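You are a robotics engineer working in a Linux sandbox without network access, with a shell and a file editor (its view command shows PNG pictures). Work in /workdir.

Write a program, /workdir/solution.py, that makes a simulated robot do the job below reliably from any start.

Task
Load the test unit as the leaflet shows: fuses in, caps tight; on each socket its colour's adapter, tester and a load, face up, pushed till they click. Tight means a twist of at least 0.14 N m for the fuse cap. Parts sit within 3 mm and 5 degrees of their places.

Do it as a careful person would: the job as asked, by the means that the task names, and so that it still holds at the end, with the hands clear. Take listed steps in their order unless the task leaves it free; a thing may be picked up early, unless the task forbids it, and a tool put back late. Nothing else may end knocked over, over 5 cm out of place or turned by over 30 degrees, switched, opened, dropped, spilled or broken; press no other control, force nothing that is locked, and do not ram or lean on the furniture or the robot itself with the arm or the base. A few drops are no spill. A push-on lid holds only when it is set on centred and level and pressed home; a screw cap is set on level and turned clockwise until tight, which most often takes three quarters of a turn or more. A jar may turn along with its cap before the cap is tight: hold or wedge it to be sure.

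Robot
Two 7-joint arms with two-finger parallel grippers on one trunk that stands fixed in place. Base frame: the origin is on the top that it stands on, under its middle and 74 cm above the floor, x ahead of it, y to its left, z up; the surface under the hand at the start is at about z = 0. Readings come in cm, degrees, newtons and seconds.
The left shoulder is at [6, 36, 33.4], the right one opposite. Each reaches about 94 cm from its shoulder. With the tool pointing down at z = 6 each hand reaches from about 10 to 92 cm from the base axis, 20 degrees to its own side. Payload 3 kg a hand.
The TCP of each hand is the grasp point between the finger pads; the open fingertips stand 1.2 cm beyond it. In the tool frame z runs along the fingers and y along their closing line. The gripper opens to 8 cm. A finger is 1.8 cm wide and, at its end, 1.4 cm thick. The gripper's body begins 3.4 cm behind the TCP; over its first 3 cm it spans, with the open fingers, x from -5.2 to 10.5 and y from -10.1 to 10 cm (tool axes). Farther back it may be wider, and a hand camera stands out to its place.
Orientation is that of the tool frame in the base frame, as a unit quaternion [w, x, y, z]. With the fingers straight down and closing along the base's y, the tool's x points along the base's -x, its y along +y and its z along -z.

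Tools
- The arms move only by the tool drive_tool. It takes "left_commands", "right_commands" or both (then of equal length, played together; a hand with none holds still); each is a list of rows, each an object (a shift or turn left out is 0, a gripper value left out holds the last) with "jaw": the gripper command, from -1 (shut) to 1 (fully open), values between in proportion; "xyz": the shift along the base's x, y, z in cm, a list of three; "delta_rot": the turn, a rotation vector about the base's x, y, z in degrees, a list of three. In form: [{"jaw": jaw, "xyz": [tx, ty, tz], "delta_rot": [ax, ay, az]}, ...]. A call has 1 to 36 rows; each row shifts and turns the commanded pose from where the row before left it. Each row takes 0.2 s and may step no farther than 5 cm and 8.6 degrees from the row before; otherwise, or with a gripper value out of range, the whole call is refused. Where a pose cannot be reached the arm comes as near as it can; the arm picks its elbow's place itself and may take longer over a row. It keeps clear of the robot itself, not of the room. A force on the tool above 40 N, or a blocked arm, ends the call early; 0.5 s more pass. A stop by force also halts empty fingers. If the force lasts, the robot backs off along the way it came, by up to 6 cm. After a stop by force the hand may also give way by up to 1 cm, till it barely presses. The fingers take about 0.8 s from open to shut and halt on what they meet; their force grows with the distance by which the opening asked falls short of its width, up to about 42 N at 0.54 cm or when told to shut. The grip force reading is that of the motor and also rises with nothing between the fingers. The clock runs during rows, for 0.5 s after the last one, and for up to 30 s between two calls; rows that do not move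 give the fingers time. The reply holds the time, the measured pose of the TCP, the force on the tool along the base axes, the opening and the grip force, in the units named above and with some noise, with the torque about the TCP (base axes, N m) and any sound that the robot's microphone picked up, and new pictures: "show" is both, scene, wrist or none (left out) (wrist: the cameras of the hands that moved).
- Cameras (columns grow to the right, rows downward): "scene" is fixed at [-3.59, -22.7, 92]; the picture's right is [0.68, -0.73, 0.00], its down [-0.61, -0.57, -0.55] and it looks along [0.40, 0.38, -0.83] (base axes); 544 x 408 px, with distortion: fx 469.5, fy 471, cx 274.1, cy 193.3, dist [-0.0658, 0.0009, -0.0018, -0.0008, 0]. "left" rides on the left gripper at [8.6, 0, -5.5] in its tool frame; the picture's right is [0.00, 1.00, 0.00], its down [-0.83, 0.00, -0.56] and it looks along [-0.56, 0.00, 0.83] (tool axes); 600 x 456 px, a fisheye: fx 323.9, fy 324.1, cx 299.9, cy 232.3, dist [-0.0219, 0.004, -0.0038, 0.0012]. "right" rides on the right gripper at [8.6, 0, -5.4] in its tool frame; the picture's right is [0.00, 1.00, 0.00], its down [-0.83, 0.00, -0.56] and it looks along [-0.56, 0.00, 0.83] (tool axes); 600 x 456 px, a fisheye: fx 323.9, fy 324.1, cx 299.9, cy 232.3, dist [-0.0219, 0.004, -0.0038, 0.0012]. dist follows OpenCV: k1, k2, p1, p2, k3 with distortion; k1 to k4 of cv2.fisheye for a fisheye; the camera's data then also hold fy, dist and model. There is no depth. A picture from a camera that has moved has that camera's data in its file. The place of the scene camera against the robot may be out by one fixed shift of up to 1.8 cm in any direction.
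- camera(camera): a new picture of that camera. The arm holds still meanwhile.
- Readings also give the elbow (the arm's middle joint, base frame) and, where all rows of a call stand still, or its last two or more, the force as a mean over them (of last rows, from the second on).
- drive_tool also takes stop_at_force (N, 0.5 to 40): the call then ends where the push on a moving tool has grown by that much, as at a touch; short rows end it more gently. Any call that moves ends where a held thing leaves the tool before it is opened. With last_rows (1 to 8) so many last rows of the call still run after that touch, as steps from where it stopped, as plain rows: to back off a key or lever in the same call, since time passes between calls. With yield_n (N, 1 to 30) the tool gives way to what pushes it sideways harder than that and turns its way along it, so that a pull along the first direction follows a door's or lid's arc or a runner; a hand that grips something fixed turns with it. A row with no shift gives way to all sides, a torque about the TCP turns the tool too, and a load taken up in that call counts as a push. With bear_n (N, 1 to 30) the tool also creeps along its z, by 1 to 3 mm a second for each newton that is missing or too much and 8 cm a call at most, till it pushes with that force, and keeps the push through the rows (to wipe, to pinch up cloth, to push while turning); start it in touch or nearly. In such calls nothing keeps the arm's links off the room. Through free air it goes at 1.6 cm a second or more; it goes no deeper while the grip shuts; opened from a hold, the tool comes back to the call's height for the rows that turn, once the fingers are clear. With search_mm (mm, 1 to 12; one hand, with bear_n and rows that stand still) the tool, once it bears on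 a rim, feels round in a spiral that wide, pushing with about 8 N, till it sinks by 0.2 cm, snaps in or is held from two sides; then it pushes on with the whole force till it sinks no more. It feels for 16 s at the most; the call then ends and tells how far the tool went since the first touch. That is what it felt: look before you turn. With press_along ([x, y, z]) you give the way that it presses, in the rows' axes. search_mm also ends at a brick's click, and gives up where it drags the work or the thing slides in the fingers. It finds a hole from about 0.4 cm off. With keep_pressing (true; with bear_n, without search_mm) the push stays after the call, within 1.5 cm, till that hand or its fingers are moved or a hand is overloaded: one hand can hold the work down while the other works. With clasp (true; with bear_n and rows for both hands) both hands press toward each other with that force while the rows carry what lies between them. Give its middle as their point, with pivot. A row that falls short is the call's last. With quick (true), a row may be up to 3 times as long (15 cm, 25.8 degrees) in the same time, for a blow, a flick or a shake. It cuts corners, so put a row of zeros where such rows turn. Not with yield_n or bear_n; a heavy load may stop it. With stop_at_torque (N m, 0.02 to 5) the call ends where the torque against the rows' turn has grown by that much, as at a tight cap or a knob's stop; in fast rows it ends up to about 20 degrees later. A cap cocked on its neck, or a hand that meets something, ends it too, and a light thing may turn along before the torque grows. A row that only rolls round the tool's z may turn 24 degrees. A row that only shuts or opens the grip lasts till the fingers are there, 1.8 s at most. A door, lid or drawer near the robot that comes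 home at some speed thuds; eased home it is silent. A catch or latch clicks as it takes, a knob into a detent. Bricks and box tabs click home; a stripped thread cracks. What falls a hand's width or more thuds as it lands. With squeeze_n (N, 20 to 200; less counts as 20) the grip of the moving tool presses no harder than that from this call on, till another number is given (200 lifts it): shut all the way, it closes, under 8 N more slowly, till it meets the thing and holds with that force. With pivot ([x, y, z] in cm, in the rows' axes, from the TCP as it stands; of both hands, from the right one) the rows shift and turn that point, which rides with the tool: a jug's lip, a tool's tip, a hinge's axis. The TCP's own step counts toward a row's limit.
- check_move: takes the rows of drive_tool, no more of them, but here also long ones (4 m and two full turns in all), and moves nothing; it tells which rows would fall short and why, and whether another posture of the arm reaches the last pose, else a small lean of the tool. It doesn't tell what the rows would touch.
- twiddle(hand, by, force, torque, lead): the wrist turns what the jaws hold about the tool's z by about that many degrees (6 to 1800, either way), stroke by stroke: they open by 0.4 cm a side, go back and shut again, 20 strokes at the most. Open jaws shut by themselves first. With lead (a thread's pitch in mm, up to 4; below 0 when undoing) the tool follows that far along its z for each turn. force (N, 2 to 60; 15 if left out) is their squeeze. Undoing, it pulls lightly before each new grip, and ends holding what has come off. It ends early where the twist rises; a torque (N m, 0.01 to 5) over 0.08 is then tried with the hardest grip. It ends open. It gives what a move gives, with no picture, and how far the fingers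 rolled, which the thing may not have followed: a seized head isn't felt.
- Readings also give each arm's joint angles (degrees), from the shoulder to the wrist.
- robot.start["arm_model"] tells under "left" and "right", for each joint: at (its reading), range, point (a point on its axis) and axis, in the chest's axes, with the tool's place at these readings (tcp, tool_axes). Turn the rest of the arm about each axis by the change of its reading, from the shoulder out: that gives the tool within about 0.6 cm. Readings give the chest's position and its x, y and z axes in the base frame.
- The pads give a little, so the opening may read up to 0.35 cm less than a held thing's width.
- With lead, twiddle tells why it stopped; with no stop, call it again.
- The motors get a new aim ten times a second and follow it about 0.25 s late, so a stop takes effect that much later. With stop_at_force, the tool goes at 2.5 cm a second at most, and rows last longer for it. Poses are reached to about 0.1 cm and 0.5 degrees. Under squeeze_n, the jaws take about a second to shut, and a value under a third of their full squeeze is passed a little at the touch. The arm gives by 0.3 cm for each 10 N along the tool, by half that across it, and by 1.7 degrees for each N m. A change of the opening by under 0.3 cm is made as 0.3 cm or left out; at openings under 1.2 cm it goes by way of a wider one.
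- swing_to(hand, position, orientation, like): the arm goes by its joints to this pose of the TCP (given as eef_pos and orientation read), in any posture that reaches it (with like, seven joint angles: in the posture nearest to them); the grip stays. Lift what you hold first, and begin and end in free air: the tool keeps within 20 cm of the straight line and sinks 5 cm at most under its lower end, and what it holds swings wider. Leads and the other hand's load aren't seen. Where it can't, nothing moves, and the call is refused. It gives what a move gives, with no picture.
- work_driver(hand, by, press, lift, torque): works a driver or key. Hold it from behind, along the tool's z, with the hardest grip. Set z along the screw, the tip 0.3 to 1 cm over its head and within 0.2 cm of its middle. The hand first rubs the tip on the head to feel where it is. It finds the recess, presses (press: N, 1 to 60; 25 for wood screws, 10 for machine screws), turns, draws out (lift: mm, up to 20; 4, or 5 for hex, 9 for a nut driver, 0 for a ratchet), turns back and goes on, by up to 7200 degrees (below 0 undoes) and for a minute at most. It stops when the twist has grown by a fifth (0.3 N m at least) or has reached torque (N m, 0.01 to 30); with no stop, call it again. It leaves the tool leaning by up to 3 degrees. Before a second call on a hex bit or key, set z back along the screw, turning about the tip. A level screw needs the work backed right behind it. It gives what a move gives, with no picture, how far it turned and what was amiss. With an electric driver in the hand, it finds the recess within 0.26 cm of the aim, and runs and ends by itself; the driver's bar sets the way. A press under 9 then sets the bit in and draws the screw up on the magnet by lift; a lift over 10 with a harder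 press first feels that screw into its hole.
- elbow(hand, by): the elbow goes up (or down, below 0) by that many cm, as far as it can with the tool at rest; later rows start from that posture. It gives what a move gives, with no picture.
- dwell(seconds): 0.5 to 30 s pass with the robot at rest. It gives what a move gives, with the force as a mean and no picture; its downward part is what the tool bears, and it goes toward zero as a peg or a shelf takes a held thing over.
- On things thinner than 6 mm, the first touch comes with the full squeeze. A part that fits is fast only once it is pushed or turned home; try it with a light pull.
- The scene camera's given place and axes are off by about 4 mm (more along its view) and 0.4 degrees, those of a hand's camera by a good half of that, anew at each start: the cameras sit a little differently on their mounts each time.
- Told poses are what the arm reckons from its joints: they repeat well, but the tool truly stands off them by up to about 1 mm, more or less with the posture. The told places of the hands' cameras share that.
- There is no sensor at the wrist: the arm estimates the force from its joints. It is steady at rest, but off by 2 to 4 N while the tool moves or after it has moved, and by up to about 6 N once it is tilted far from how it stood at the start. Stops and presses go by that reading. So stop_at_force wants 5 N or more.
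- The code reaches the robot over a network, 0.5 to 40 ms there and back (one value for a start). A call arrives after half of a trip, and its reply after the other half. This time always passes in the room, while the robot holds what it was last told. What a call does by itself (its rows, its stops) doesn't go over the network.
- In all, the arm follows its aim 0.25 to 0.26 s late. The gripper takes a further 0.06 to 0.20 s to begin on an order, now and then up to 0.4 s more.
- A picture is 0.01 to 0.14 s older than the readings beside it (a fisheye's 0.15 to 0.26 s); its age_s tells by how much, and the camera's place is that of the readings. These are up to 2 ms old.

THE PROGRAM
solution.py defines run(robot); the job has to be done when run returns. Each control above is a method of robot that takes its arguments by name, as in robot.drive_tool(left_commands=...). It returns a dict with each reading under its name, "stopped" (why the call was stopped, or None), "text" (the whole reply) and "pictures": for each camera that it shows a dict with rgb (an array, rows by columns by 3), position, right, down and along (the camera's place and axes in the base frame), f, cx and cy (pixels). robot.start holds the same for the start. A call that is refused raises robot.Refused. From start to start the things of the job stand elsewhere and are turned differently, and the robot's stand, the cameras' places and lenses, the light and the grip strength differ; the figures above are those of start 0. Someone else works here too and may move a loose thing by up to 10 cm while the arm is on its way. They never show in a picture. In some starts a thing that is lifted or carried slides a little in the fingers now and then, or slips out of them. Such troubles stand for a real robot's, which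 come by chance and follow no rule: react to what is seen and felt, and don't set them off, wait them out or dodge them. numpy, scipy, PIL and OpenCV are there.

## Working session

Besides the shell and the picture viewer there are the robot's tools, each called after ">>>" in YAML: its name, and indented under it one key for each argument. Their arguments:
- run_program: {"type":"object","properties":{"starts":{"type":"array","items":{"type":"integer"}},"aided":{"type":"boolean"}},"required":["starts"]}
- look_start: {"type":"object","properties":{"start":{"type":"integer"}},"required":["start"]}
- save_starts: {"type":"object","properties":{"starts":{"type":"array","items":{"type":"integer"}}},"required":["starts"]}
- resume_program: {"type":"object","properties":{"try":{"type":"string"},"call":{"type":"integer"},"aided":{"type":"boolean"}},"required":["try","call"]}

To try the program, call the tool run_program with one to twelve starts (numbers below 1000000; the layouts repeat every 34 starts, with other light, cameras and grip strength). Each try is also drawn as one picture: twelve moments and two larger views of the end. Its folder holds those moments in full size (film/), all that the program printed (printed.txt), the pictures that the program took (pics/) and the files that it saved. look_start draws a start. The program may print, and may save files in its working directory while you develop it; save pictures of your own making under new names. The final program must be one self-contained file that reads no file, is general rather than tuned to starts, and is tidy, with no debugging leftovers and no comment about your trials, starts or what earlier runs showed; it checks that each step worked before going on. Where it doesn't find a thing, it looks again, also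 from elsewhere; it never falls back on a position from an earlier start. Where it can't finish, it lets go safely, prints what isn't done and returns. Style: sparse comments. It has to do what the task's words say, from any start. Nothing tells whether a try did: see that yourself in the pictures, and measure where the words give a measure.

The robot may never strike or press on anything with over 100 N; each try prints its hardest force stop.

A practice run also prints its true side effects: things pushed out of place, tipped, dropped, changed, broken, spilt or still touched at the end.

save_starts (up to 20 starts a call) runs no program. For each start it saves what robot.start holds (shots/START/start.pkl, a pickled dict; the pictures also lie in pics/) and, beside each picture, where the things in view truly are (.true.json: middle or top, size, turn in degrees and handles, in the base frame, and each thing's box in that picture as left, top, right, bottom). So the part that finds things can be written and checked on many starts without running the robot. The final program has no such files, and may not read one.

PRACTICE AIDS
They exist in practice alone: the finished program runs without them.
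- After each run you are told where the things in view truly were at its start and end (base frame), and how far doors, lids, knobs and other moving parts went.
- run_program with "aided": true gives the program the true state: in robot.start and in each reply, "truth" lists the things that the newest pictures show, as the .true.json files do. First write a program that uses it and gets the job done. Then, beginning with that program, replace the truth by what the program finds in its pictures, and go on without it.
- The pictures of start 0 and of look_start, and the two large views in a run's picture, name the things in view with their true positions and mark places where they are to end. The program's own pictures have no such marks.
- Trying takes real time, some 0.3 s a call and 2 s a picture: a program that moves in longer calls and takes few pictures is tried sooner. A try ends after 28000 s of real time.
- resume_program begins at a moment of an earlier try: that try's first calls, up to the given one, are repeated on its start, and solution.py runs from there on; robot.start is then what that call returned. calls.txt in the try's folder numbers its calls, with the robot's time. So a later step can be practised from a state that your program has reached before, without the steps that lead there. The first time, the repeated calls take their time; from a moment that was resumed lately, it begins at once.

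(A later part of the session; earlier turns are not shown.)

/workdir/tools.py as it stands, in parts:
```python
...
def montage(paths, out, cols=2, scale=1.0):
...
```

View /workdir/v/a.png

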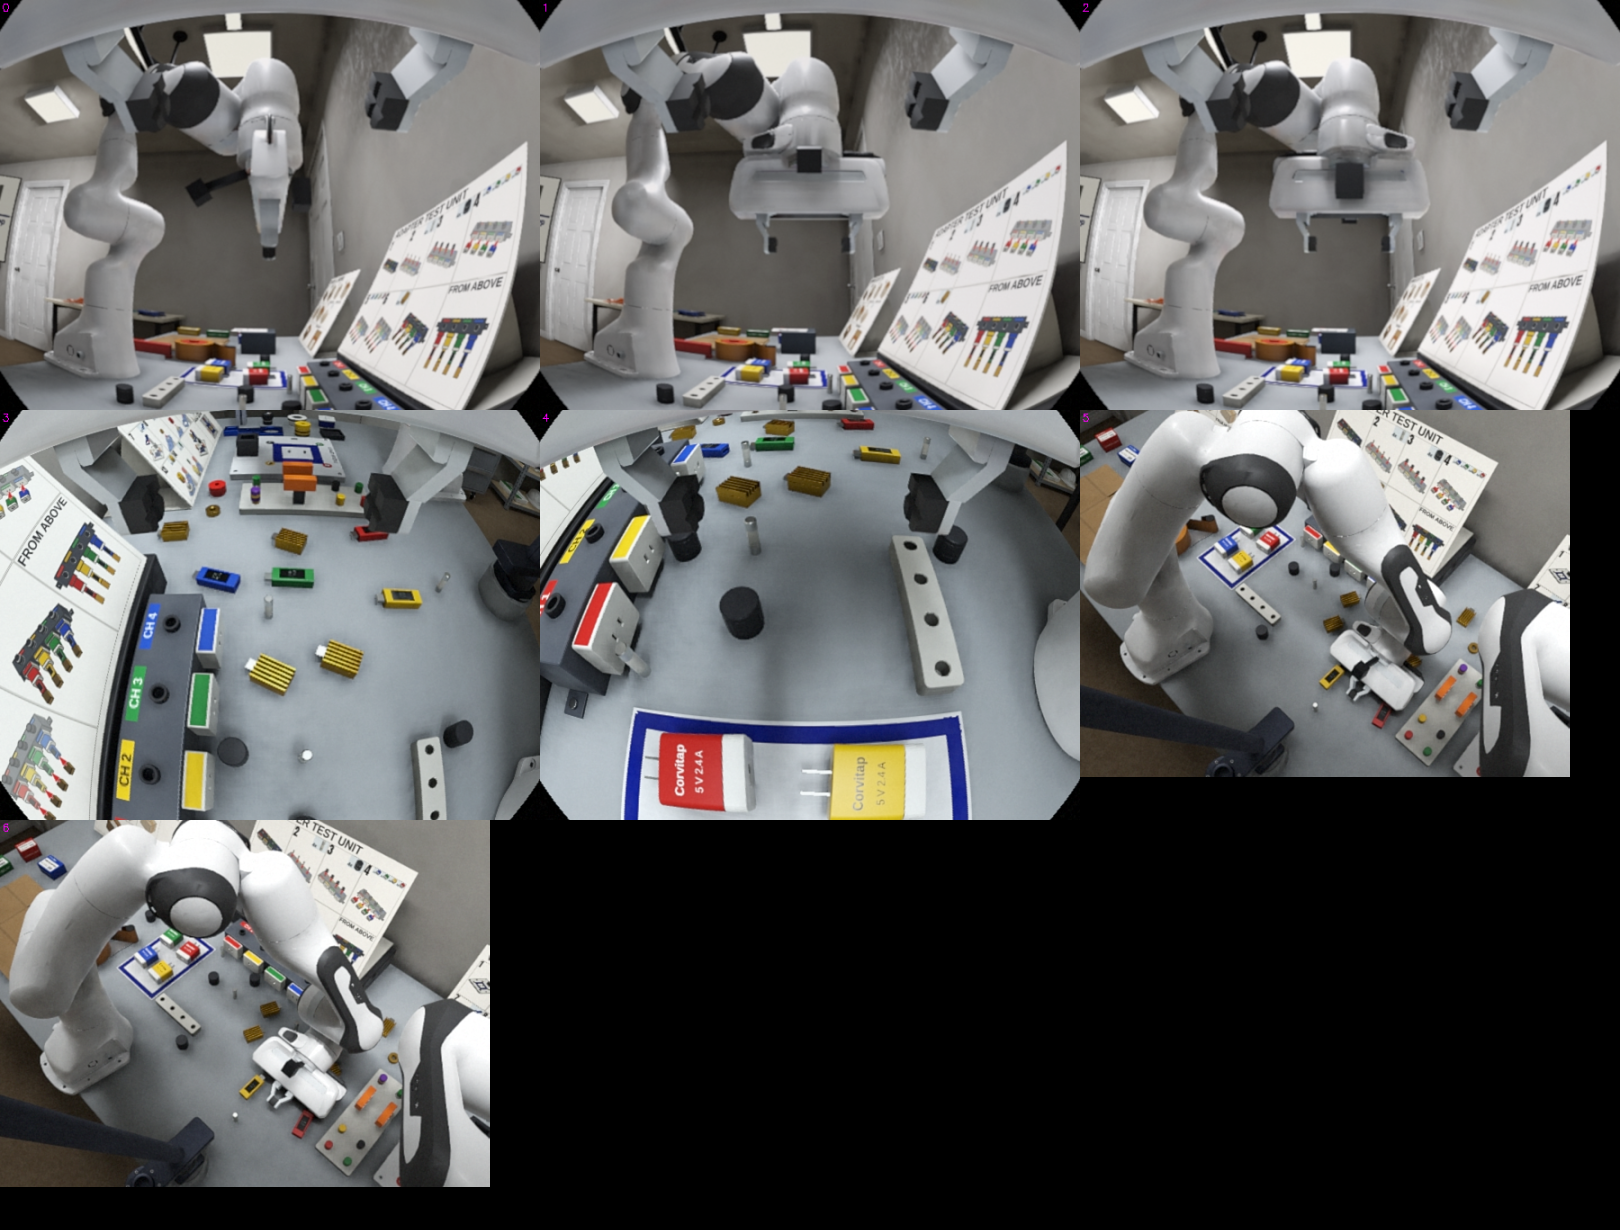

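```bash
cd /workdir && ls && cat base.py base2.py vis.py kin2.py tools.py lst.py
```

```text
__pycache__
base.py
base2.py
dist.py
fitunit.py
ik2.py
kin.py
kin2.py
lst.py
m2.py
meas.py
pics
runs
shots
solution.py
start0
t1.py
t2.py
t3.py
tools.py
unitfit.pkl
v
vis.py
import numpy as np, pickle, os
from scipy.spatial.transform import Rotation as Rot
DOWN=np.diag([-1.,1,-1])
def Rz(a): return Rot.from_euler('z',a,degrees=True).as_matrix()
def Ry(a): return Rot.from_euler('y',a,degrees=True).as_matrix()
def Rx(a): return Rot.from_euler('x',a,degrees=True).as_matrix()
class Bot:
    def __init__(s,robot):
        s.r=robot; s.last=robot.start; s.log=[]
    def pose(s,h):
        q=s.last[h+'_orientation']
        return np.array(s.last[h+'_eef_pos'],float),Rot.from_quat([q[1],q[2],q[3],q[0]]).as_matrix()
    def drive(s,h,rows,**k):
        s.last=s.r.drive_tool(**{h+'_commands':rows},**k); return s.last
    def go(s,h,p,R=None,jaw=None,step=4.,**k):
        p0,R0=s.pose(h); R=R0 if R is None else R
        d=np.array(p,float)-p0; w=Rot.from_matrix(R@R0.T).as_rotvec(degrees=True)
        n=max(1,int(np.ceil(max(np.linalg.norm(d)/step,np.linalg.norm(w)/8))))
        row={'xyz':list(d/n),'delta_rot':list(w/n)}
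        if jaw is not None: row['jaw']=jaw
        while n>36: s.drive(h,[row]*36,**k); n-=36
        return s.drive(h,[row]*n,**k)
    def snap(s,c,tag=''):
        r=s.r.camera(camera=c); p=dict(r['pictures'][c]); p['tag']=tag; p['cam']=c
        if c!='scene': p['tool']=s.pose(c); p['q']=s.last[c+'_joint angles']; p['width']=s.last[c+'_grip_width']
        p['truth']=r.get('truth')
        s.log.append(p); return p
    def save(s): pickle.dump(s.log,open('log.pkl','wb'))
CAM=np.array([8.6,0,-5.45])
def look_pose(target,dist,yaw=0,pitch=0,roll=0,off=18):
    R=Rz(yaw)@Rx(roll)@Ry(-pitch)@DOWN
    a=np.radians(34.25-off); d=np.array([-np.sin(a),0,np.cos(a)])
    return np.array(target,float)-R@(CAM+dist*d),R
np.set_printoptions(precision=2,suppress=True,linewidth=200)
def brief(r,h,tag=''):
    keys=('time','left_','right_','chest','left joints','right joints')
    extra=[l[:160] for l in r['text'].split('\n') if not l.startswith(keys+('stopped in','stops so'))]
    q=r[h+'_orientation']; R=Rot.from_quat([q[1],q[2],q[3],q[0]]).as_matrix()
    print(tag,'t',r['time'],r[h+'_eef_pos'],'rot',Rot.from_matrix(R@DOWN.T).as_rotvec(degrees=True),'F',r[h+'_wrist_force'],'M',r[h+'_moment'],'w',r[h+'_grip_width'],r[h+'_grasp_force'],'|',(r['stopped'] or '')[:100],extra)
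def tr(r,i):
    t=r['truth'][i]; print('   truth',t['name'],t['centre'],t['yaw'],t['tilt'])
def jaw(w): return w/4-1
def fine(b,h,p,R,n=2,v=False):
    for i in range(n):
        r=b.go(h,p,R)
        if v: brief(r,h,' fine')
    return r
def tpick(b,h,i,z,w,sq,back=0,yawed=False,off=(0,.05)):
    for k in range(4):
        t=b.last['truth'][i]; yaw=t['yaw']+90 if yawed else 0; R=Rz(yaw)@DOWN
        c=np.array([t['centre'][0]+off[0],t['centre'][1]+off[1],0])-Rz(yaw)@[back,0,0]
        b.go(h,np.r_[b.pose(h)[0][:2],12]); b.go(h,c+[0,0,12],R,jaw=jaw(w)); b.go(h,c+[0,0,6.],R); b.drive(h,[{}]*3)
        if b.last['truth'][i]['centre']==t['centre']: break
        print('moved',t['centre'],b.last['truth'][i]['centre'])
    brief(b.go(h,c+[0,0,z],R,stop_at_force=8),h,'at'); b.snap(h,'open')
    brief(b.drive(h,[{'jaw':-1}],squeeze_n=sq),h,'shut'); tr(b.last,i); b.snap(h,'shut')
    brief(b.go(h,c+[0,0,12.5],R),h); tr(b.last,i); b.snap(h,'lift')
from base import *
class Bot2(Bot):
    def __init__(s,robot):
        super().__init__(robot); s.cmd={h:s.pose(h) for h in ('left','right')}
    def drive(s,h,rows,**k):
        p,R=s.cmd[h]; p0=p.copy()
        for w in rows:
            p=p+np.array(w.get('xyz',[0,0,0.])); R=Rot.from_rotvec(w.get('delta_rot',[0,0,0]),degrees=True).as_matrix()@R
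        s.last=s.r.drive_tool(**{h+'_commands':rows},**k)
        st=s.last['stopped']
        if 'bear_n' in k or 'yield_n' in k: p,R=s.pose(h)
        elif st:
            m,Rm=s.pose(h)
            if 'now the measured' in st or np.linalg.norm(p-p0)<1e-6: p,R=m,Rm
            else: d=(p-p0)/np.linalg.norm(p-p0); p=p0+d*((m-p0)@d)
        if 'out of reach' in s.last['text'] or (st and 'as was asked' not in st):
            print('  !!',[l[:200] for l in s.last['text'].split('\n') if 'out of reach' in l or l.startswith('stopped')],s.pose(h)[0],'cmd',p)
            if 'out of reach' in s.last['text']: p,R=s.pose(h)
        s.cmd[h]=(p,R); return s.last
    def go(s,h,p,R=None,jaw=None,step=4.,**k):
        p0,R0=s.cmd[h]; R=R0 if R is None else R
        d=np.array(p,float)-p0; w=Rot.from_matrix(R@R0.T).as_rotvec(degrees=True)
        n=max(1,int(np.ceil(max(np.linalg.norm(d)/step,np.linalg.norm(w)/8))))
        row={'xyz':list(d/n),'delta_rot':list(w/n)}
        if jaw is not None: row['jaw']=jaw
        while n>36: s.drive(h,[row]*36,**k); n-=36
        return s.drive(h,[row]*n,**k)
def near(r,name,xy):
    T=[t for t in r['truth'] if t['name']==name]
    t=min(T,key=lambda t:np.hypot(t['centre'][0]-xy[0],t['centre'][1]-xy[1])); return t
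def tshow(r,name,xy):
    t=near(r,name,xy); print('      truth',t['name'],t['centre'],t['yaw'],t['tilt'])
def pick(b,h,name,xy,z,w,sq,back,off=(0,.05)):
    for k in range(4):
        t=near(b.last,name,xy); xy=t['centre']; yaw=t['yaw']+90; R=Rz(yaw)@DOWN
        c=np.array([t['centre'][0]+off[0],t['centre'][1]+off[1],0])-Rz(yaw)@[back,0,0]
        b.go(h,np.r_[b.pose(h)[0][:2],13]); b.go(h,c+[0,0,13],R,jaw=jaw(w)); b.go(h,c+[0,0,6.],R); b.drive(h,[{}]*3)
        if near(b.last,name,xy)['centre']==t['centre']: break
        print('moved',t['centre'])
    brief(b.go(h,c+[0,0,z],R,stop_at_force=8),h,'at'); b.snap(h,'open')
    brief(b.drive(h,[{'jaw':-1}],squeeze_n=sq),h,'shut'); tshow(b.last,name,xy); b.snap(h,'shut')
    brief(b.go(h,c+[0,0,13],R),h); tshow(b.last,name,xy); b.snap(h,'lift')
import numpy as np, cv2, pickle
def axes(p): return np.array([p['right'],p['down'],p['along']],float)
def project(p,X):
    X=np.asarray(X,float); c=(X-p['position'])@axes(p).T; k=p['dist']
    if p['model']=='fisheye':
        r=np.hypot(c[...,0],c[...,1])+1e-12; t=np.arctan2(r,c[...,2]); t2=t*t
        s=t*(1+t2*(k[0]+t2*(k[1]+t2*(k[2]+t2*k[3]))))/r
        x,y=c[...,0]*s,c[...,1]*s
    else:
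        x,y=c[...,0]/c[...,2],c[...,1]/c[...,2]; r2=x*x+y*y; g=1+r2*(k[0]+r2*(k[1]+r2*k[4]))
        x,y=x*g+2*k[2]*x*y+k[3]*(r2+2*x*x),y*g+k[2]*(r2+2*y*y)+2*k[3]*x*y
    return np.stack([p['cx']+p['f']*x,p['cy']+p['fy']*y],-1)
def rays(p,uv):
    uv=np.asarray(uv,float); x=(uv[...,0]-p['cx'])/p['f']; y=(uv[...,1]-p['cy'])/p['fy']; k=p['dist']
    rd=np.hypot(x,y)+1e-12; t=rd.copy()
    for _ in range(8):
        t2=t*t; t=rd/(1+t2*(k[0]+t2*(k[1]+t2*(k[2]+t2*k[3]))))
    return np.stack([x/rd*np.sin(t),y/rd*np.sin(t),np.cos(t)],-1)@axes(p)
def ortho(p,o,eu,ev,w,h,res):
    u,v=np.meshgrid(np.arange(int(w/res))*res,np.arange(int(h/res))*res)
    X=np.array(o,float)+u[...,None]*np.array(eu,float)+v[...,None]*np.array(ev,float)
    m=project(p,X).astype(np.float32)
    return cv2.remap(p['rgb'],m[...,0],m[...,1],cv2.INTER_CUBIC)
def tri(obs):
    A=np.zeros((3,3)); b=np.zeros(3)
    for p,uv in obs:
        d=rays(p,uv); M=np.eye(3)-np.outer(d,d); A+=M; b+=M@p['position']
    X=np.linalg.solve(A,b)
    return X,[np.round(project(p,X)-uv,1) for p,uv in obs]
import numpy as np
from scipy.spatial.transform import Rotation as Rot
class Chain:
    def __init__(self,start,hand):
        m=start['arm_model'][hand]; c=np.array(start['chest position']); C=np.array(start['chest axes']).T
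        self.q0=np.radians(m['at']); self.lim=np.radians(m['range'])
        self.pt=np.array(m['point'])@C.T+c
        ax=np.array(m['axis'])@C.T; self.ax=ax/np.linalg.norm(ax,axis=1)[:,None]
        self.tcp=C@np.array(m['tcp'])+c; self.R0=C@np.array(m['tool_axes']).T
        self.K=np.array([np.cross(np.eye(3),a) for a in self.ax]); self.K2=self.K@self.K
        self.shoulder=self.pt[1]
    def fk(self,q):
        n=len(q); R=np.tile(np.eye(3),(n,1,1)); t=np.zeros((n,3)); P=np.empty((n,7,3)); A=np.empty((n,7,3))
        for i in range(7):
            P[:,i]=R@self.pt[i]+t; A[:,i]=R@self.ax[i]; a=(q[:,i]-self.q0[i])[:,None,None]
            R=R@(np.eye(3)+np.sin(a)*self.K[i]+(1-np.cos(a))*self.K2[i]); t=P[:,i]-R@self.pt[i]
        return R@self.tcp+t,R@self.R0,P,A
    def ik(self,p,R,q=None):
        p=np.atleast_2d(p); R=np.broadcast_to(R,(len(p),3,3)); n=len(p)
        m=np.radians([8,8,8,3.5,8,8,8]); lo,hi=self.lim[:,0]+m,self.lim[:,1]-m
        if q is None:
            d=p-20*R[:,:,2]-self.shoulder; az=np.arctan2(d[:,1],d[:,0])
            q=np.tile(np.radians([0,10,0,135,0,35,0.]),(n,1)); q[:,0]=-az
            roll=np.arctan2(-R[:,1,0],-R[:,0,0])-az
            q[:,6]=(roll+np.radians(225))%(2*np.pi)-np.radians(225)
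        q=np.clip(np.broadcast_to(q,(n,7)),lo,hi); w=np.array([0,0,.4,0,.05,0,0])
        for k in range(45):
            x,Q,P,A=self.fk(q)
            e=np.c_[p-x,20*Rot.from_matrix(R@Q.transpose(0,2,1)).as_rotvec()]
            J=np.concatenate([np.cross(A,x[:,None]-P),20*A],2).transpose(0,2,1)
            free=np.ones((n,7)); g=-w*q*(k<30)
            for _ in range(2):
                F=J*free[:,None]; gf=g*free
                y=np.linalg.solve(F@F.transpose(0,2,1)+2*np.eye(6),e[...,None]-F@gf[...,None])
                d=gf+(F.transpose(0,2,1)@y)[...,0]
                free[((q+d<lo)&(d<0))|((q+d>hi)&(d>0))]=0
            q=np.clip(q+d*np.minimum(1,.35/(np.abs(d).max(1,keepdims=True)+1e-9)),lo,hi)
        return q,np.linalg.norm(e,axis=1)<.1
import cv2, numpy as np, sys
def montage(paths, out, cols=2, scale=1.0):
    ims=[cv2.imread(p) if isinstance(p,str) else p for p in paths]
    ims=[cv2.resize(i,None,fx=scale,fy=scale,interpolation=cv2.INTER_CUBIC if scale>1 else cv2.INTER_AREA) for i in ims]
    h=max(i.shape[0] for i in ims); w=max(i.shape[1] for i in ims)
    rows=(len(ims)+cols-1)//cols
    M=np.zeros((rows*h,cols*w,3),np.uint8)
    for k,i in enumerate(ims):
        M[(k//cols)*h:(k//cols)*h+i.shape[0],(k%cols)*w:(k%cols)*w+i.shape[1]]=i
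    cv2.imwrite(out,M)
import pickle
def showlog(run,out='v/a.png',idx=None,cols=3,scale=1.0,crop=None,gamma=.8):
    L=pickle.load(open(f'runs/{run}/log.pkl','rb')); idx=range(len(L)) if idx is None else idx
    ims=[]
    for i in idx:
        p=L[i]; im=p['rgb'][...,::-1]
        if p.get('model')=='fisheye': im=cv2.rotate(im,cv2.ROTATE_180)
        if crop: im=im[crop[1]:crop[3],crop[0]:crop[2]]
        im=(255*(im/255.)**gamma).astype(np.uint8).copy(); cv2.putText(im,f"{i} {p.get('tag','')}",(2,12),0,.4,(255,0,255)); ims.append(im)
    montage(ims,out,cols,scale)
import json,sys,glob
def things(s):
    T={}
    for f in glob.glob(f'shots/{s}/pics/*.true.json'):
        for t in json.load(open(f))['things']:
            T[(t['name'],tuple(t['centre']))]=t
    return list(T.values())
if __name__=='__main__':
    for s in map(int,sys.argv[1:]):
        T=things(s); print(s,len(T))
        for n in ('cartridge fuse','fuse cap','power adapter','usb tester','load resistor'):
            print('  ',n[:14].ljust(14),' '.join('(%.0f,%.0f|%d)'%(t['centre'][0],t['centre'][1],t['yaw']+90) for t in T if t['name']==n))
```

```bash
cd /workdir && cat fitunit.py && cat solution.py && ls runs shots/0 shots/0/pics
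```

```text
from vis import *
from base import *
from scipy.optimize import least_squares
np.set_printoptions(precision=3,suppress=True,linewidth=170)
L=pickle.load(open('runs/005_start0/log.pkl','rb'))
V=L[:14]+L[35:49]
# params: unit x,y,yaw ; pitch, patch x0,x1,hw,z ; label x0,x1,hw,z ; slot y, hw, z, hh ; cams
names='ux uy yaw pitch px0 px1 phw pz lx0 lx1 lhw lz sy shw sz shh'.split()
x0=np.array([45.25,20,0,7.5,.3,1.7,2.5,4.85,6.3,7.7,2.5,5.4,.62,.1,2.9,.35]+[0]*12)
def segs(x):
    d=dict(zip(names,x)); S=[]
    for k in range(4):
        y=(1.5-k)*d['pitch']
        for (a,b,hw,z,kind) in [(d['px0'],d['px1'],d['phw'],d['pz'],'c'),(d['lx0'],d['lx1'],d['lhw'],d['lz'],'c')]:
            c=np.array([[a,y-hw,z],[b,y-hw,z],[b,y+hw,z],[a,y+hw,z]])
            for i in range(4): S.append((c[i],c[(i+1)%4],c.mean(0),k,'c'))
        for s in (-1,1):
            yy=y+s*d['sy']
            c=np.array([[0,yy-d['shw'],d['sz']-d['shh']],[0,yy+d['shw'],d['sz']-d['shh']],[0,yy+d['shw'],d['sz']+d['shh']],[0,yy-d['shw'],d['sz']+d['shh']]])
            for i in range(4): S.append((c[i],c[(i+1)%4],c.mean(0),k,'s'))
    return S
def pts(x):
    P=[];T=[];C=[];K=[]
    for j,(a,b,c,k,kind) in enumerate(segs(x)):
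        if kind=='s': continue
        n=4 if j%2==0 else 10
        for t in np.linspace(.15,.85,n): P.append(a+t*(b-a)); T.append((b-a)/np.linalg.norm(b-a)); C.append(c); K.append(k)
    R=Rz(x[2]); o=np.array([x[0],x[1],0])
    return np.array(P)@R.T+o,np.array(T)@R.T,np.array(C)@R.T+o,np.array(K)
def cam(p,x,dv=None):
    c=x[16:22] if p['cam']=='left' else x[22:28]
    if dv is not None: c=c+dv
    A=axes(p); q=dict(p); q['position']=p['position']+c[:3]@A
    A=Rot.from_rotvec(c[3:6],degrees=True).as_matrix().T@A
    q['right'],q['down'],q['along']=A; return q
W=np.array([[1,-.5,-.5],[.5,.5,-1],[-.5,1,-.5],[-.5,-.5,1]])
def find(p,P,T,C,K,rg):
    u=project(p,P); t=project(p,P+.01*T)-u; n=np.stack([t[:,1],-t[:,0]],1); n/=np.linalg.norm(n,axis=1)[:,None]
    n*=np.sign(((project(p,C)-u)*n).sum(1))[:,None]
    s=np.arange(-rg-1,rg+1.01,.5); m=(u[:,None]+s[None,:,None]*n[:,None]).astype(np.float32)
    im=cv2.remap(p['rgb'].astype(np.float32),m[...,0],m[...,1],cv2.INTER_CUBIC)
    sig=(im*W[K][:,None]).sum(2); g=sig[:,4:]-sig[:,:-4]; s=s[2:-2]
    i=np.clip(g.argmax(1),1,len(s)-2); r=np.arange(len(i)); a,b,c=g[r,i-1],g[r,i],g[r,i+1]
    off=s[i]+.5*np.clip(.5*(a-c)/(a-2*b+c-1e-9),-1,1)
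    ok=(b>10)&(b>=a)&(b>=c)&(u[:,0]>15)&(u[:,0]<585)&(u[:,1]>8)&(u[:,1]<400)&(np.abs(((project(p,C)-u)*n).sum(1))>3)
    return u+off[:,None]*n,n,ok
x=x0.copy()
for rg in [9,6,4,3,2,2]:
    G=pts(x); O=[find(cam(p,x),*G,rg) for p in V]
    def res(x):
        P=pts(x)[0]
        return np.concatenate([((project(cam(p,x),P[ok])-f[ok])*n[ok]).sum(1) for p,(f,n,ok) in zip(V,O)]+[(x[16:]*.5),(x[4:5]-.3)*100,(x[12:16]-x0[12:16])])
    r=least_squares(res,x,loss='cauchy',f_scale=max(.4,rg/5),max_nfev=12); x=r.x
    print(rg,len(r.fun),np.median(np.abs(r.fun)))
print(dict(zip(names,np.round(x,3).tolist())),x[16:22],x[22:])
P=pts(x)[0]; DV=[]
for p in V:
    dv=np.zeros(6)
    for rg in [3,2]:
        f,n,ok=find(cam(p,x,dv),*pts(x),rg)
        r=least_squares(lambda d:((project(cam(p,x,d),P[ok])-f[ok])*n[ok]).sum(1),dv,loss='cauchy',f_scale=.3); dv=r.x
    print(p['cam'],p['tag'],ok.sum(),round(np.median(np.abs(r.fun)),2),dv[:3]@axes(p),dv[3:]@axes(p)); DV.append(dv)
pickle.dump((x,DV),open('unitfit.pkl','wb'))
import sys,os,time; sys.path.insert(0,'/workdir')
from base2 import *
from kin2 import Chain
def run(robot):
    b=Bot2(robot); C={h:Chain(robot.start,h) for h in ('left','right')}
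    def swing(h,p,R):
        q,ok=C[h].ik([p],R); x=Rot.from_matrix(R).as_quat(); t0=b.last['time']; q0=np.array(b.last[h+'_joint angles']); w=time.time()
        try: b.last=robot.swing_to(hand=h,position=list(map(float,p)),orientation=[x[3],x[0],x[1],x[2]],like=list(np.degrees(q[0])))
        except robot.Refused as e: print('refused',e); return
        b.cmd[h]=(np.array(p,float),R)
        print('swing',h,p,ok,'dt %.1f'%(b.last['time']-t0),'real %.1f'%(time.time()-w),'dq %.0f'%np.abs(np.degrees(q[0])-q0).max(),np.degrees(q[0]).round(1),b.last[h+'_joint angles']); brief(b.last,h)
    swing('right',[35,-30,30],DOWN); swing('left',[40,15,25],DOWN)
    swing('right',[40,-12,25],Rx(75)@Rz(90)@DOWN); b.snap('right')
    swing('left',[40,15,25],Rz(90)@DOWN); b.snap('right')
    swing('left',[40,15,25],Rz(-90)@DOWN); b.snap('right')
    swing('right',[35,-30,30],DOWN)
    h='left'
    swing(h,[27,40,14],Ry(25)@DOWN); b.snap(h)
    brief(b.go(h,[27,40,6]),h); print(b.last['left_joint angles']); b.snap(h)
    brief(b.go(h,[27,40,14]),h); print(b.last['left_joint angles'])
    swing(h,[26,5,14],Rz(-50)@DOWN)
    swing(h,[24,-3,10],Ry(60)@DOWN)
    b.drive(h,[{'jaw':-1}])
    for pitch in (60,75):
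        b.go(h,[22,-5,10],Ry(pitch)@DOWN)
        r=b.go(h,[22,-5,0],stop_at_force=8,step=1); brief(r,h,'touch %d'%pitch)
        brief(b.drive(h,[{'xyz':[0,0,-.4]},{},{}]),h,'press'); b.snap('scene')
    b.go(h,[22,-5,12])
    b.save()
runs:
002_start1
004_start0
005_start0
006_start0
007_start0
008_start0
009_start0
010_start0
011_start0
012_start0
013_start0
014_start0
015_start0
016_start0
017_start0
018_start0
019_start0
020_start0
021_start0
022_start0
023_start0

shots/0:
pics
start.pkl

shots/0/pics:
000_left.json
000_left.png
000_left.true.json
000_right.json
000_right.png
000_right.true.json
000_scene.json
000_scene.png
000_scene.true.json
```

```bash
cd /workdir && python3 -c "
from tools import *
montage([f'shots/{s}/pics/000_scene.png' for s in (0,1,2,3,4,5,6,7,8)],'v/a.png',3,1.0)
"; python3 lst.py 0 1 2 3 4 5 6 7 8 9 10 11 12 13 14 15 16 17 18 19 20 21 22 23 24 25 26 27 28 29 30 31 32 33
```

```text
0 16
   cartridge fuse (44,33|163) (40,4|256) (36,21|11) (14,-1|-89)
   fuse cap       (18,21|41) (43,21|-12) (39,58|202)
   power adapter  (38,40|5) (29,40|-4) (38,47|3)
   usb tester     (23,-12|12) (22,1|-1) (37,-2|-3)
   load resistor  (32,10|-24) (37,-9|-24) (40,12|-27)
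1 16
   cartridge fuse (19,-6|94) (27,30|80) (15,8|91) (39,56|188)
   fuse cap       (14,-2|-42) (14,17|-76) (62,48|-69)
   power adapter  (38,39|0) (28,41|1) (39,47|3)
   usb tester     (26,-11|-20) (25,-3|-30) (36,-4|18)
   load resistor  (25,8|16) (36,-12|-21) (39,9|-30)
2 16
   cartridge fuse (40,-27|-4) (36,-29|49) (42,-11|63) (30,-16|-26)
   fuse cap       (14,-6|201) (38,-22|1) (32,-26|0)
   power adapter  (38,0|6) (29,0|-4) (38,7|3)
   usb tester     (23,-44|-27) (26,-38|-1) (33,-43|1)
   load resistor  (24,-33|-12) (34,-53|-12) (48,-41|1)
3 16
   cartridge fuse (40,55|-37) (20,46|29) (30,16|182) (34,3|251)
   fuse cap       (35,16|268) (37,23|93) (38,28|132)
   power adapter  (39,40|6) (26,40|1) (38,47|6)
   usb tester     (20,-7|16) (19,10|8) (46,-4|-7)
   load resistor  (16,4|-18) (34,-13|15) (42,10|16)
4 16
   cartridge fuse (18,-20|-46) (25,-25|-70) (20,-54|-63) (35,-13|-51)
   fuse cap       (42,-51|108) (30,-22|232) (49,5|-63)
   power adapter  (38,1|3) (27,0|-3) (38,7|3)
   usb tester     (24,-44|23) (19,-26|27) (37,-32|-11)
   load resistor  (29,-31|32) (34,-48|-9) (48,-42|-16)
5 16
   cartridge fuse (40,26|43) (43,10|-4) (35,19|46) (35,28|80)
   fuse cap       (29,22|114) (42,5|-3) (40,32|29)
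   power adapter  (38,40|8) (29,41|0) (38,47|3)
   usb tester     (28,-10|-10) (21,16|-7) (29,-3|1)
   load resistor  (17,1|-23) (40,-13|-7) (44,-2|20)
6 16
   cartridge fuse (48,41|116) (32,23|242) (41,6|-54) (12,7|-1)
   fuse cap       (40,19|195) (40,26|103) (29,14|85)
   power adapter  (38,40|5) (29,40|-8) (38,47|3)
   usb tester     (21,-8|10) (23,-1|-12) (33,-3|-3)
   load resistor  (17,7|26) (34,-10|-5) (44,-1|21)
7 16
   cartridge fuse (13,-16|53) (48,8|104) (26,-32|228) (44,-26|162)
   fuse cap       (22,-37|57) (29,-52|21) (54,12|84)
   power adapter  (39,1|5) (29,0|-4) (38,7|3)
   usb tester     (20,-49|10) (34,-28|12) (31,-43|14)
   load resistor  (22,-44|11) (38,-53|-19) (44,-41|15)
8 16
   cartridge fuse (12,19|-15) (43,55|102) (22,18|132) (38,20|162)
   fuse cap       (13,4|193) (17,39|-86) (38,26|43)
   power adapter  (38,40|7) (29,40|-4) (38,47|3)
   usb tester     (24,-12|-23) (19,12|27) (45,-3|20)
   load resistor  (25,-3|20) (35,-12|-2) (34,9|37)
9 16
   cartridge fuse (25,-22|-70) (37,-26|65) (44,-11|70)
   fuse cap       (12,-5|103) (33,-12|268) (39,-33|19)
   power adapter  (38,-0|5) (27,1|0) (38,7|3) (29,7|-1)
   usb tester     (30,-52|14) (21,-35|29) (36,-44|11)
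   load resistor  (26,-44|2) (38,-52|25) (43,-39|0)
10 16
   cartridge fuse (54,46|193) (22,15|208) (27,12|256) (41,18|137)
   fuse cap       (39,10|-83) (28,26|197) (40,56|141)
   power adapter  (39,40|7) (30,40|1) (37,46|-1)
   usb tester     (13,3|24) (23,7|-4) (33,-2|4)
   load resistor  (23,-2|4) (48,-14|3) (54,-6|-23)
11 16
   cartridge fuse (40,-11|-15) (39,-27|46) (43,-14|236)
   fuse cap       (18,-9|223) (28,-34|-88) (32,-8|-43)
   power adapter  (38,-0|5) (29,0|-4) (38,7|3) (28,7|-2)
   usb tester     (25,-50|8) (26,-28|1) (35,-43|15)
   load resistor  (21,-44|7) (34,-52|-33) (48,-42|1)
12 16
   cartridge fuse (18,-18|256) (39,15|60) (20,-32|218) (17,-14|87)
   fuse cap       (8,-16|111) (33,-17|164) (42,-25|68)
   power adapter  (38,0|5) (30,1|-2) (39,6|-2)
   usb tester     (23,-52|-13) (16,-26|-23) (30,-45|-20)
   load resistor  (20,-43|7) (39,-49|-16) (38,-32|-8)
13 16
   cartridge fuse (28,18|160) (34,24|17) (44,7|-47) (42,11|135)
   fuse cap       (40,30|214) (42,23|188) (48,50|127)
   power adapter  (38,40|13) (28,41|-4) (38,47|3)
   usb tester     (19,-8|21) (20,13|24) (30,-6|9)
   load resistor  (18,1|17) (34,-12|2) (45,-3|-1)
14 16
   cartridge fuse (34,-12|211) (38,-7|181) (44,-34|77) (30,-23|197)
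   fuse cap       (14,-21|256) (32,-17|208) (36,-24|122)
   power adapter  (38,-0|1) (28,1|0) (38,7|3)
   usb tester     (26,-53|-10) (26,-28|-8) (45,-49|-1)
   load resistor  (24,-43|-15) (40,-54|-2) (49,-42|7)
15 16
   cartridge fuse (26,-27|27) (23,9|-9) (44,-23|145) (17,-14|100)
   fuse cap       (34,-18|5) (34,-14|181) (48,4|70)
   power adapter  (38,-1|9) (28,1|1) (38,7|3)
   usb tester     (27,-49|-19) (33,-27|21) (23,-32|18)
   load resistor  (22,-44|0) (36,-53|-1) (44,-41|4)
16 16
   cartridge fuse (13,-13|240) (26,-24|-33) (43,-12|155) (43,-16|31)
   fuse cap       (16,-23|47) (16,-2|14) (60,12|-25)
   power adapter  (38,0|-6) (29,0|-4) (39,7|6)
   usb tester     (22,-52|-2) (18,-29|-23) (36,-43|4)
   load resistor  (26,-44|6) (34,-49|-28) (34,-31|15)
17 16
   cartridge fuse (17,-22|211) (15,-4|-46) (28,-13|225) (38,-15|164)
   fuse cap       (43,-21|198) (30,-22|134)
   power adapter  (37,0|4) (29,0|-4) (38,7|3) (29,7|-3)
   usb tester     (28,-48|-3) (22,-40|21) (46,-44|27)
   load resistor  (18,-35|0) (44,-53|-12) (40,-28|-6)
18 16
   cartridge fuse (29,31|14) (28,27|207) (43,28|148) (32,33|171)
   fuse cap       (38,42|163) (12,50|176) (52,68|117)
   power adapter  (38,50|-1) (29,50|-6) (38,56|-2)
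   usb tester     (24,3|-16) (21,12|-20) (38,7|8)
   load resistor  (17,18|26) (36,2|7) (38,18|-11)
19 16
   cartridge fuse (25,3|141) (11,18|23) (33,16|-35) (36,23|160)
   fuse cap       (17,3|76) (14,-11|210) (38,16|68)
   power adapter  (38,39|1) (29,40|-4) (38,47|3)
   usb tester     (27,-10|18) (26,-4|-2) (35,-3|-7)
   load resistor  (34,8|26) (36,-10|-26) (46,-3|-7)
20 16
   cartridge fuse (34,14|-6) (29,33|-20) (17,30|136) (13,20|105)
   fuse cap       (36,20|0) (41,10|-79) (44,59|167)
   power adapter  (38,39|4) (29,40|-4) (39,46|6)
   usb tester     (14,3|-16) (25,-2|11) (36,-3|-8)
   load resistor  (25,10|-26) (34,-10|-9) (47,-2|15)
21 16
   cartridge fuse (41,38|-62) (32,13|159) (33,40|74) (35,34|-86)
   fuse cap       (16,50|132) (10,11|181) (40,27|160)
   power adapter  (38,51|0) (29,50|-4) (38,57|2)
   usb tester     (23,2|4) (23,19|18) (43,8|3)
   load resistor  (26,7|3) (36,-2|-20) (39,21|-12)
22 16
   cartridge fuse (39,-14|230) (33,-21|130) (44,-13|42)
   fuse cap       (31,-17|-77) (26,-23|254) (35,-9|23)
   power adapter  (38,-0|5) (27,0|0) (38,6|-1) (29,7|-3)
   usb tester     (24,-49|-4) (22,-38|-14) (35,-42|2)
   load resistor  (23,-32|-7) (44,-54|-10) (43,-38|-17)
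23 16
   cartridge fuse (46,54|195) (30,20|263) (14,21|-26) (44,36|165)
   fuse cap       (38,23|212) (43,15|153) (36,14|-44)
   power adapter  (38,39|-3) (28,41|-8) (38,46|2)
   usb tester     (21,-9|2) (28,11|36) (32,-4|7)
   load resistor  (14,8|18) (36,-10|27) (43,-1|-14)
24 16
   cartridge fuse (15,-30|-53) (37,-13|34) (54,9|257)
   fuse cap       (28,-22|243) (17,-10|-47) (43,-21|107)
   power adapter  (37,-1|1) (29,0|-4) (38,7|-1) (29,7|-3)
   usb tester     (24,-45|-21) (23,-34|11) (35,-42|-4)
   load resistor  (33,-30|22) (37,-49|5) (47,-42|20)
25 16
   cartridge fuse (31,7|220) (15,-4|-67) (41,18|133) (38,20|86)
   fuse cap       (43,30|182) (14,12|208) (57,48|68)
   power adapter  (37,39|6) (29,40|-4) (38,46|7)
   usb tester     (23,-11|-19) (27,15|-25) (27,2|-10)
   load resistor  (22,-4|5) (35,-12|3) (44,0|8)
26 16
   cartridge fuse (41,20|129) (46,12|-19) (37,28|235) (28,21|-8)
   fuse cap       (9,9|242) (41,15|241) (55,45|42)
   power adapter  (38,40|5) (29,40|-3) (38,47|3)
   usb tester     (28,-13|-20) (25,6|19) (32,-5|7)
   load resistor  (24,-3|6) (40,-13|-14) (43,1|3)
27 16
   cartridge fuse (34,-20|37) (43,-31|-55) (21,-26|-83)
   fuse cap       (27,-35|166) (15,-23|-52) (32,-28|-84)
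   power adapter  (38,0|12) (29,0|-4) (38,7|3) (27,6|0)
   usb tester     (29,-51|-26) (19,-35|16) (38,-46|-8)
   load resistor  (26,-43|19) (38,-53|-10) (45,-41|0)
28 16
   cartridge fuse (53,45|-51) (41,19|108) (15,9|74) (37,5|161)
   fuse cap       (17,-1|104) (35,21|-61) (48,58|75)
   power adapter  (37,40|-2) (27,40|-10) (38,47|3)
   usb tester     (26,-13|-11) (26,14|40) (32,-6|11)
   load resistor  (24,-3|10) (35,-13|-18) (50,-2|10)
29 16
   cartridge fuse (42,-18|-53) (31,-26|232) (25,-29|26) (32,-29|208)
   fuse cap       (13,-3|212) (43,-28|-8) (16,-17|222)
   power adapter  (38,0|10) (29,0|-4) (38,7|1)
   usb tester     (23,-52|10) (26,-33|5) (46,-39|-33)
   load resistor  (24,-44|0) (36,-48|3) (37,-30|39)
30 16
   cartridge fuse (56,13|153) (50,7|-51) (23,4|90) (26,-23|116)
   fuse cap       (30,-18|41) (38,-15|10)
   power adapter  (38,-0|-5) (29,0|1) (38,7|3) (29,7|-3)
   usb tester     (18,-43|16) (20,-28|14) (27,-42|4)
   load resistor  (32,-32|-7) (34,-49|-14) (45,-39|-23)
31 16
   cartridge fuse (26,33|184) (32,28|-10) (44,15|57) (49,45|2)
   fuse cap       (23,10|109) (10,16|52) (40,21|86)
   power adapter  (37,39|2) (27,40|-3) (38,47|3)
   usb tester     (15,0|24) (31,15|7) (36,-3|-17)
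   load resistor  (27,-3|-1) (46,-13|0) (44,-0|26)
32 16
   cartridge fuse (41,20|59) (31,28|239) (43,8|-84) (27,-8|-72)
   fuse cap       (16,21|220) (32,24|-38) (41,15|162)
   power adapter  (38,40|-14) (28,40|-3) (38,47|3)
   usb tester     (15,3|-41) (24,9|31) (36,-2|-9)
   load resistor  (26,-2|-4) (35,-12|-36) (48,-2|-13)
33 16
   cartridge fuse (27,-20|113) (43,-15|140) (44,-30|30) (33,-21|33)
   fuse cap       (38,-26|7) (27,-50|213) (39,-11|22)
   power adapter  (38,-0|5) (28,-0|-5) (39,7|4)
   usb tester     (25,-43|-4) (19,-33|9) (35,-43|2)
   load resistor  (28,-30|22) (36,-48|-7) (44,-40|-18)
```

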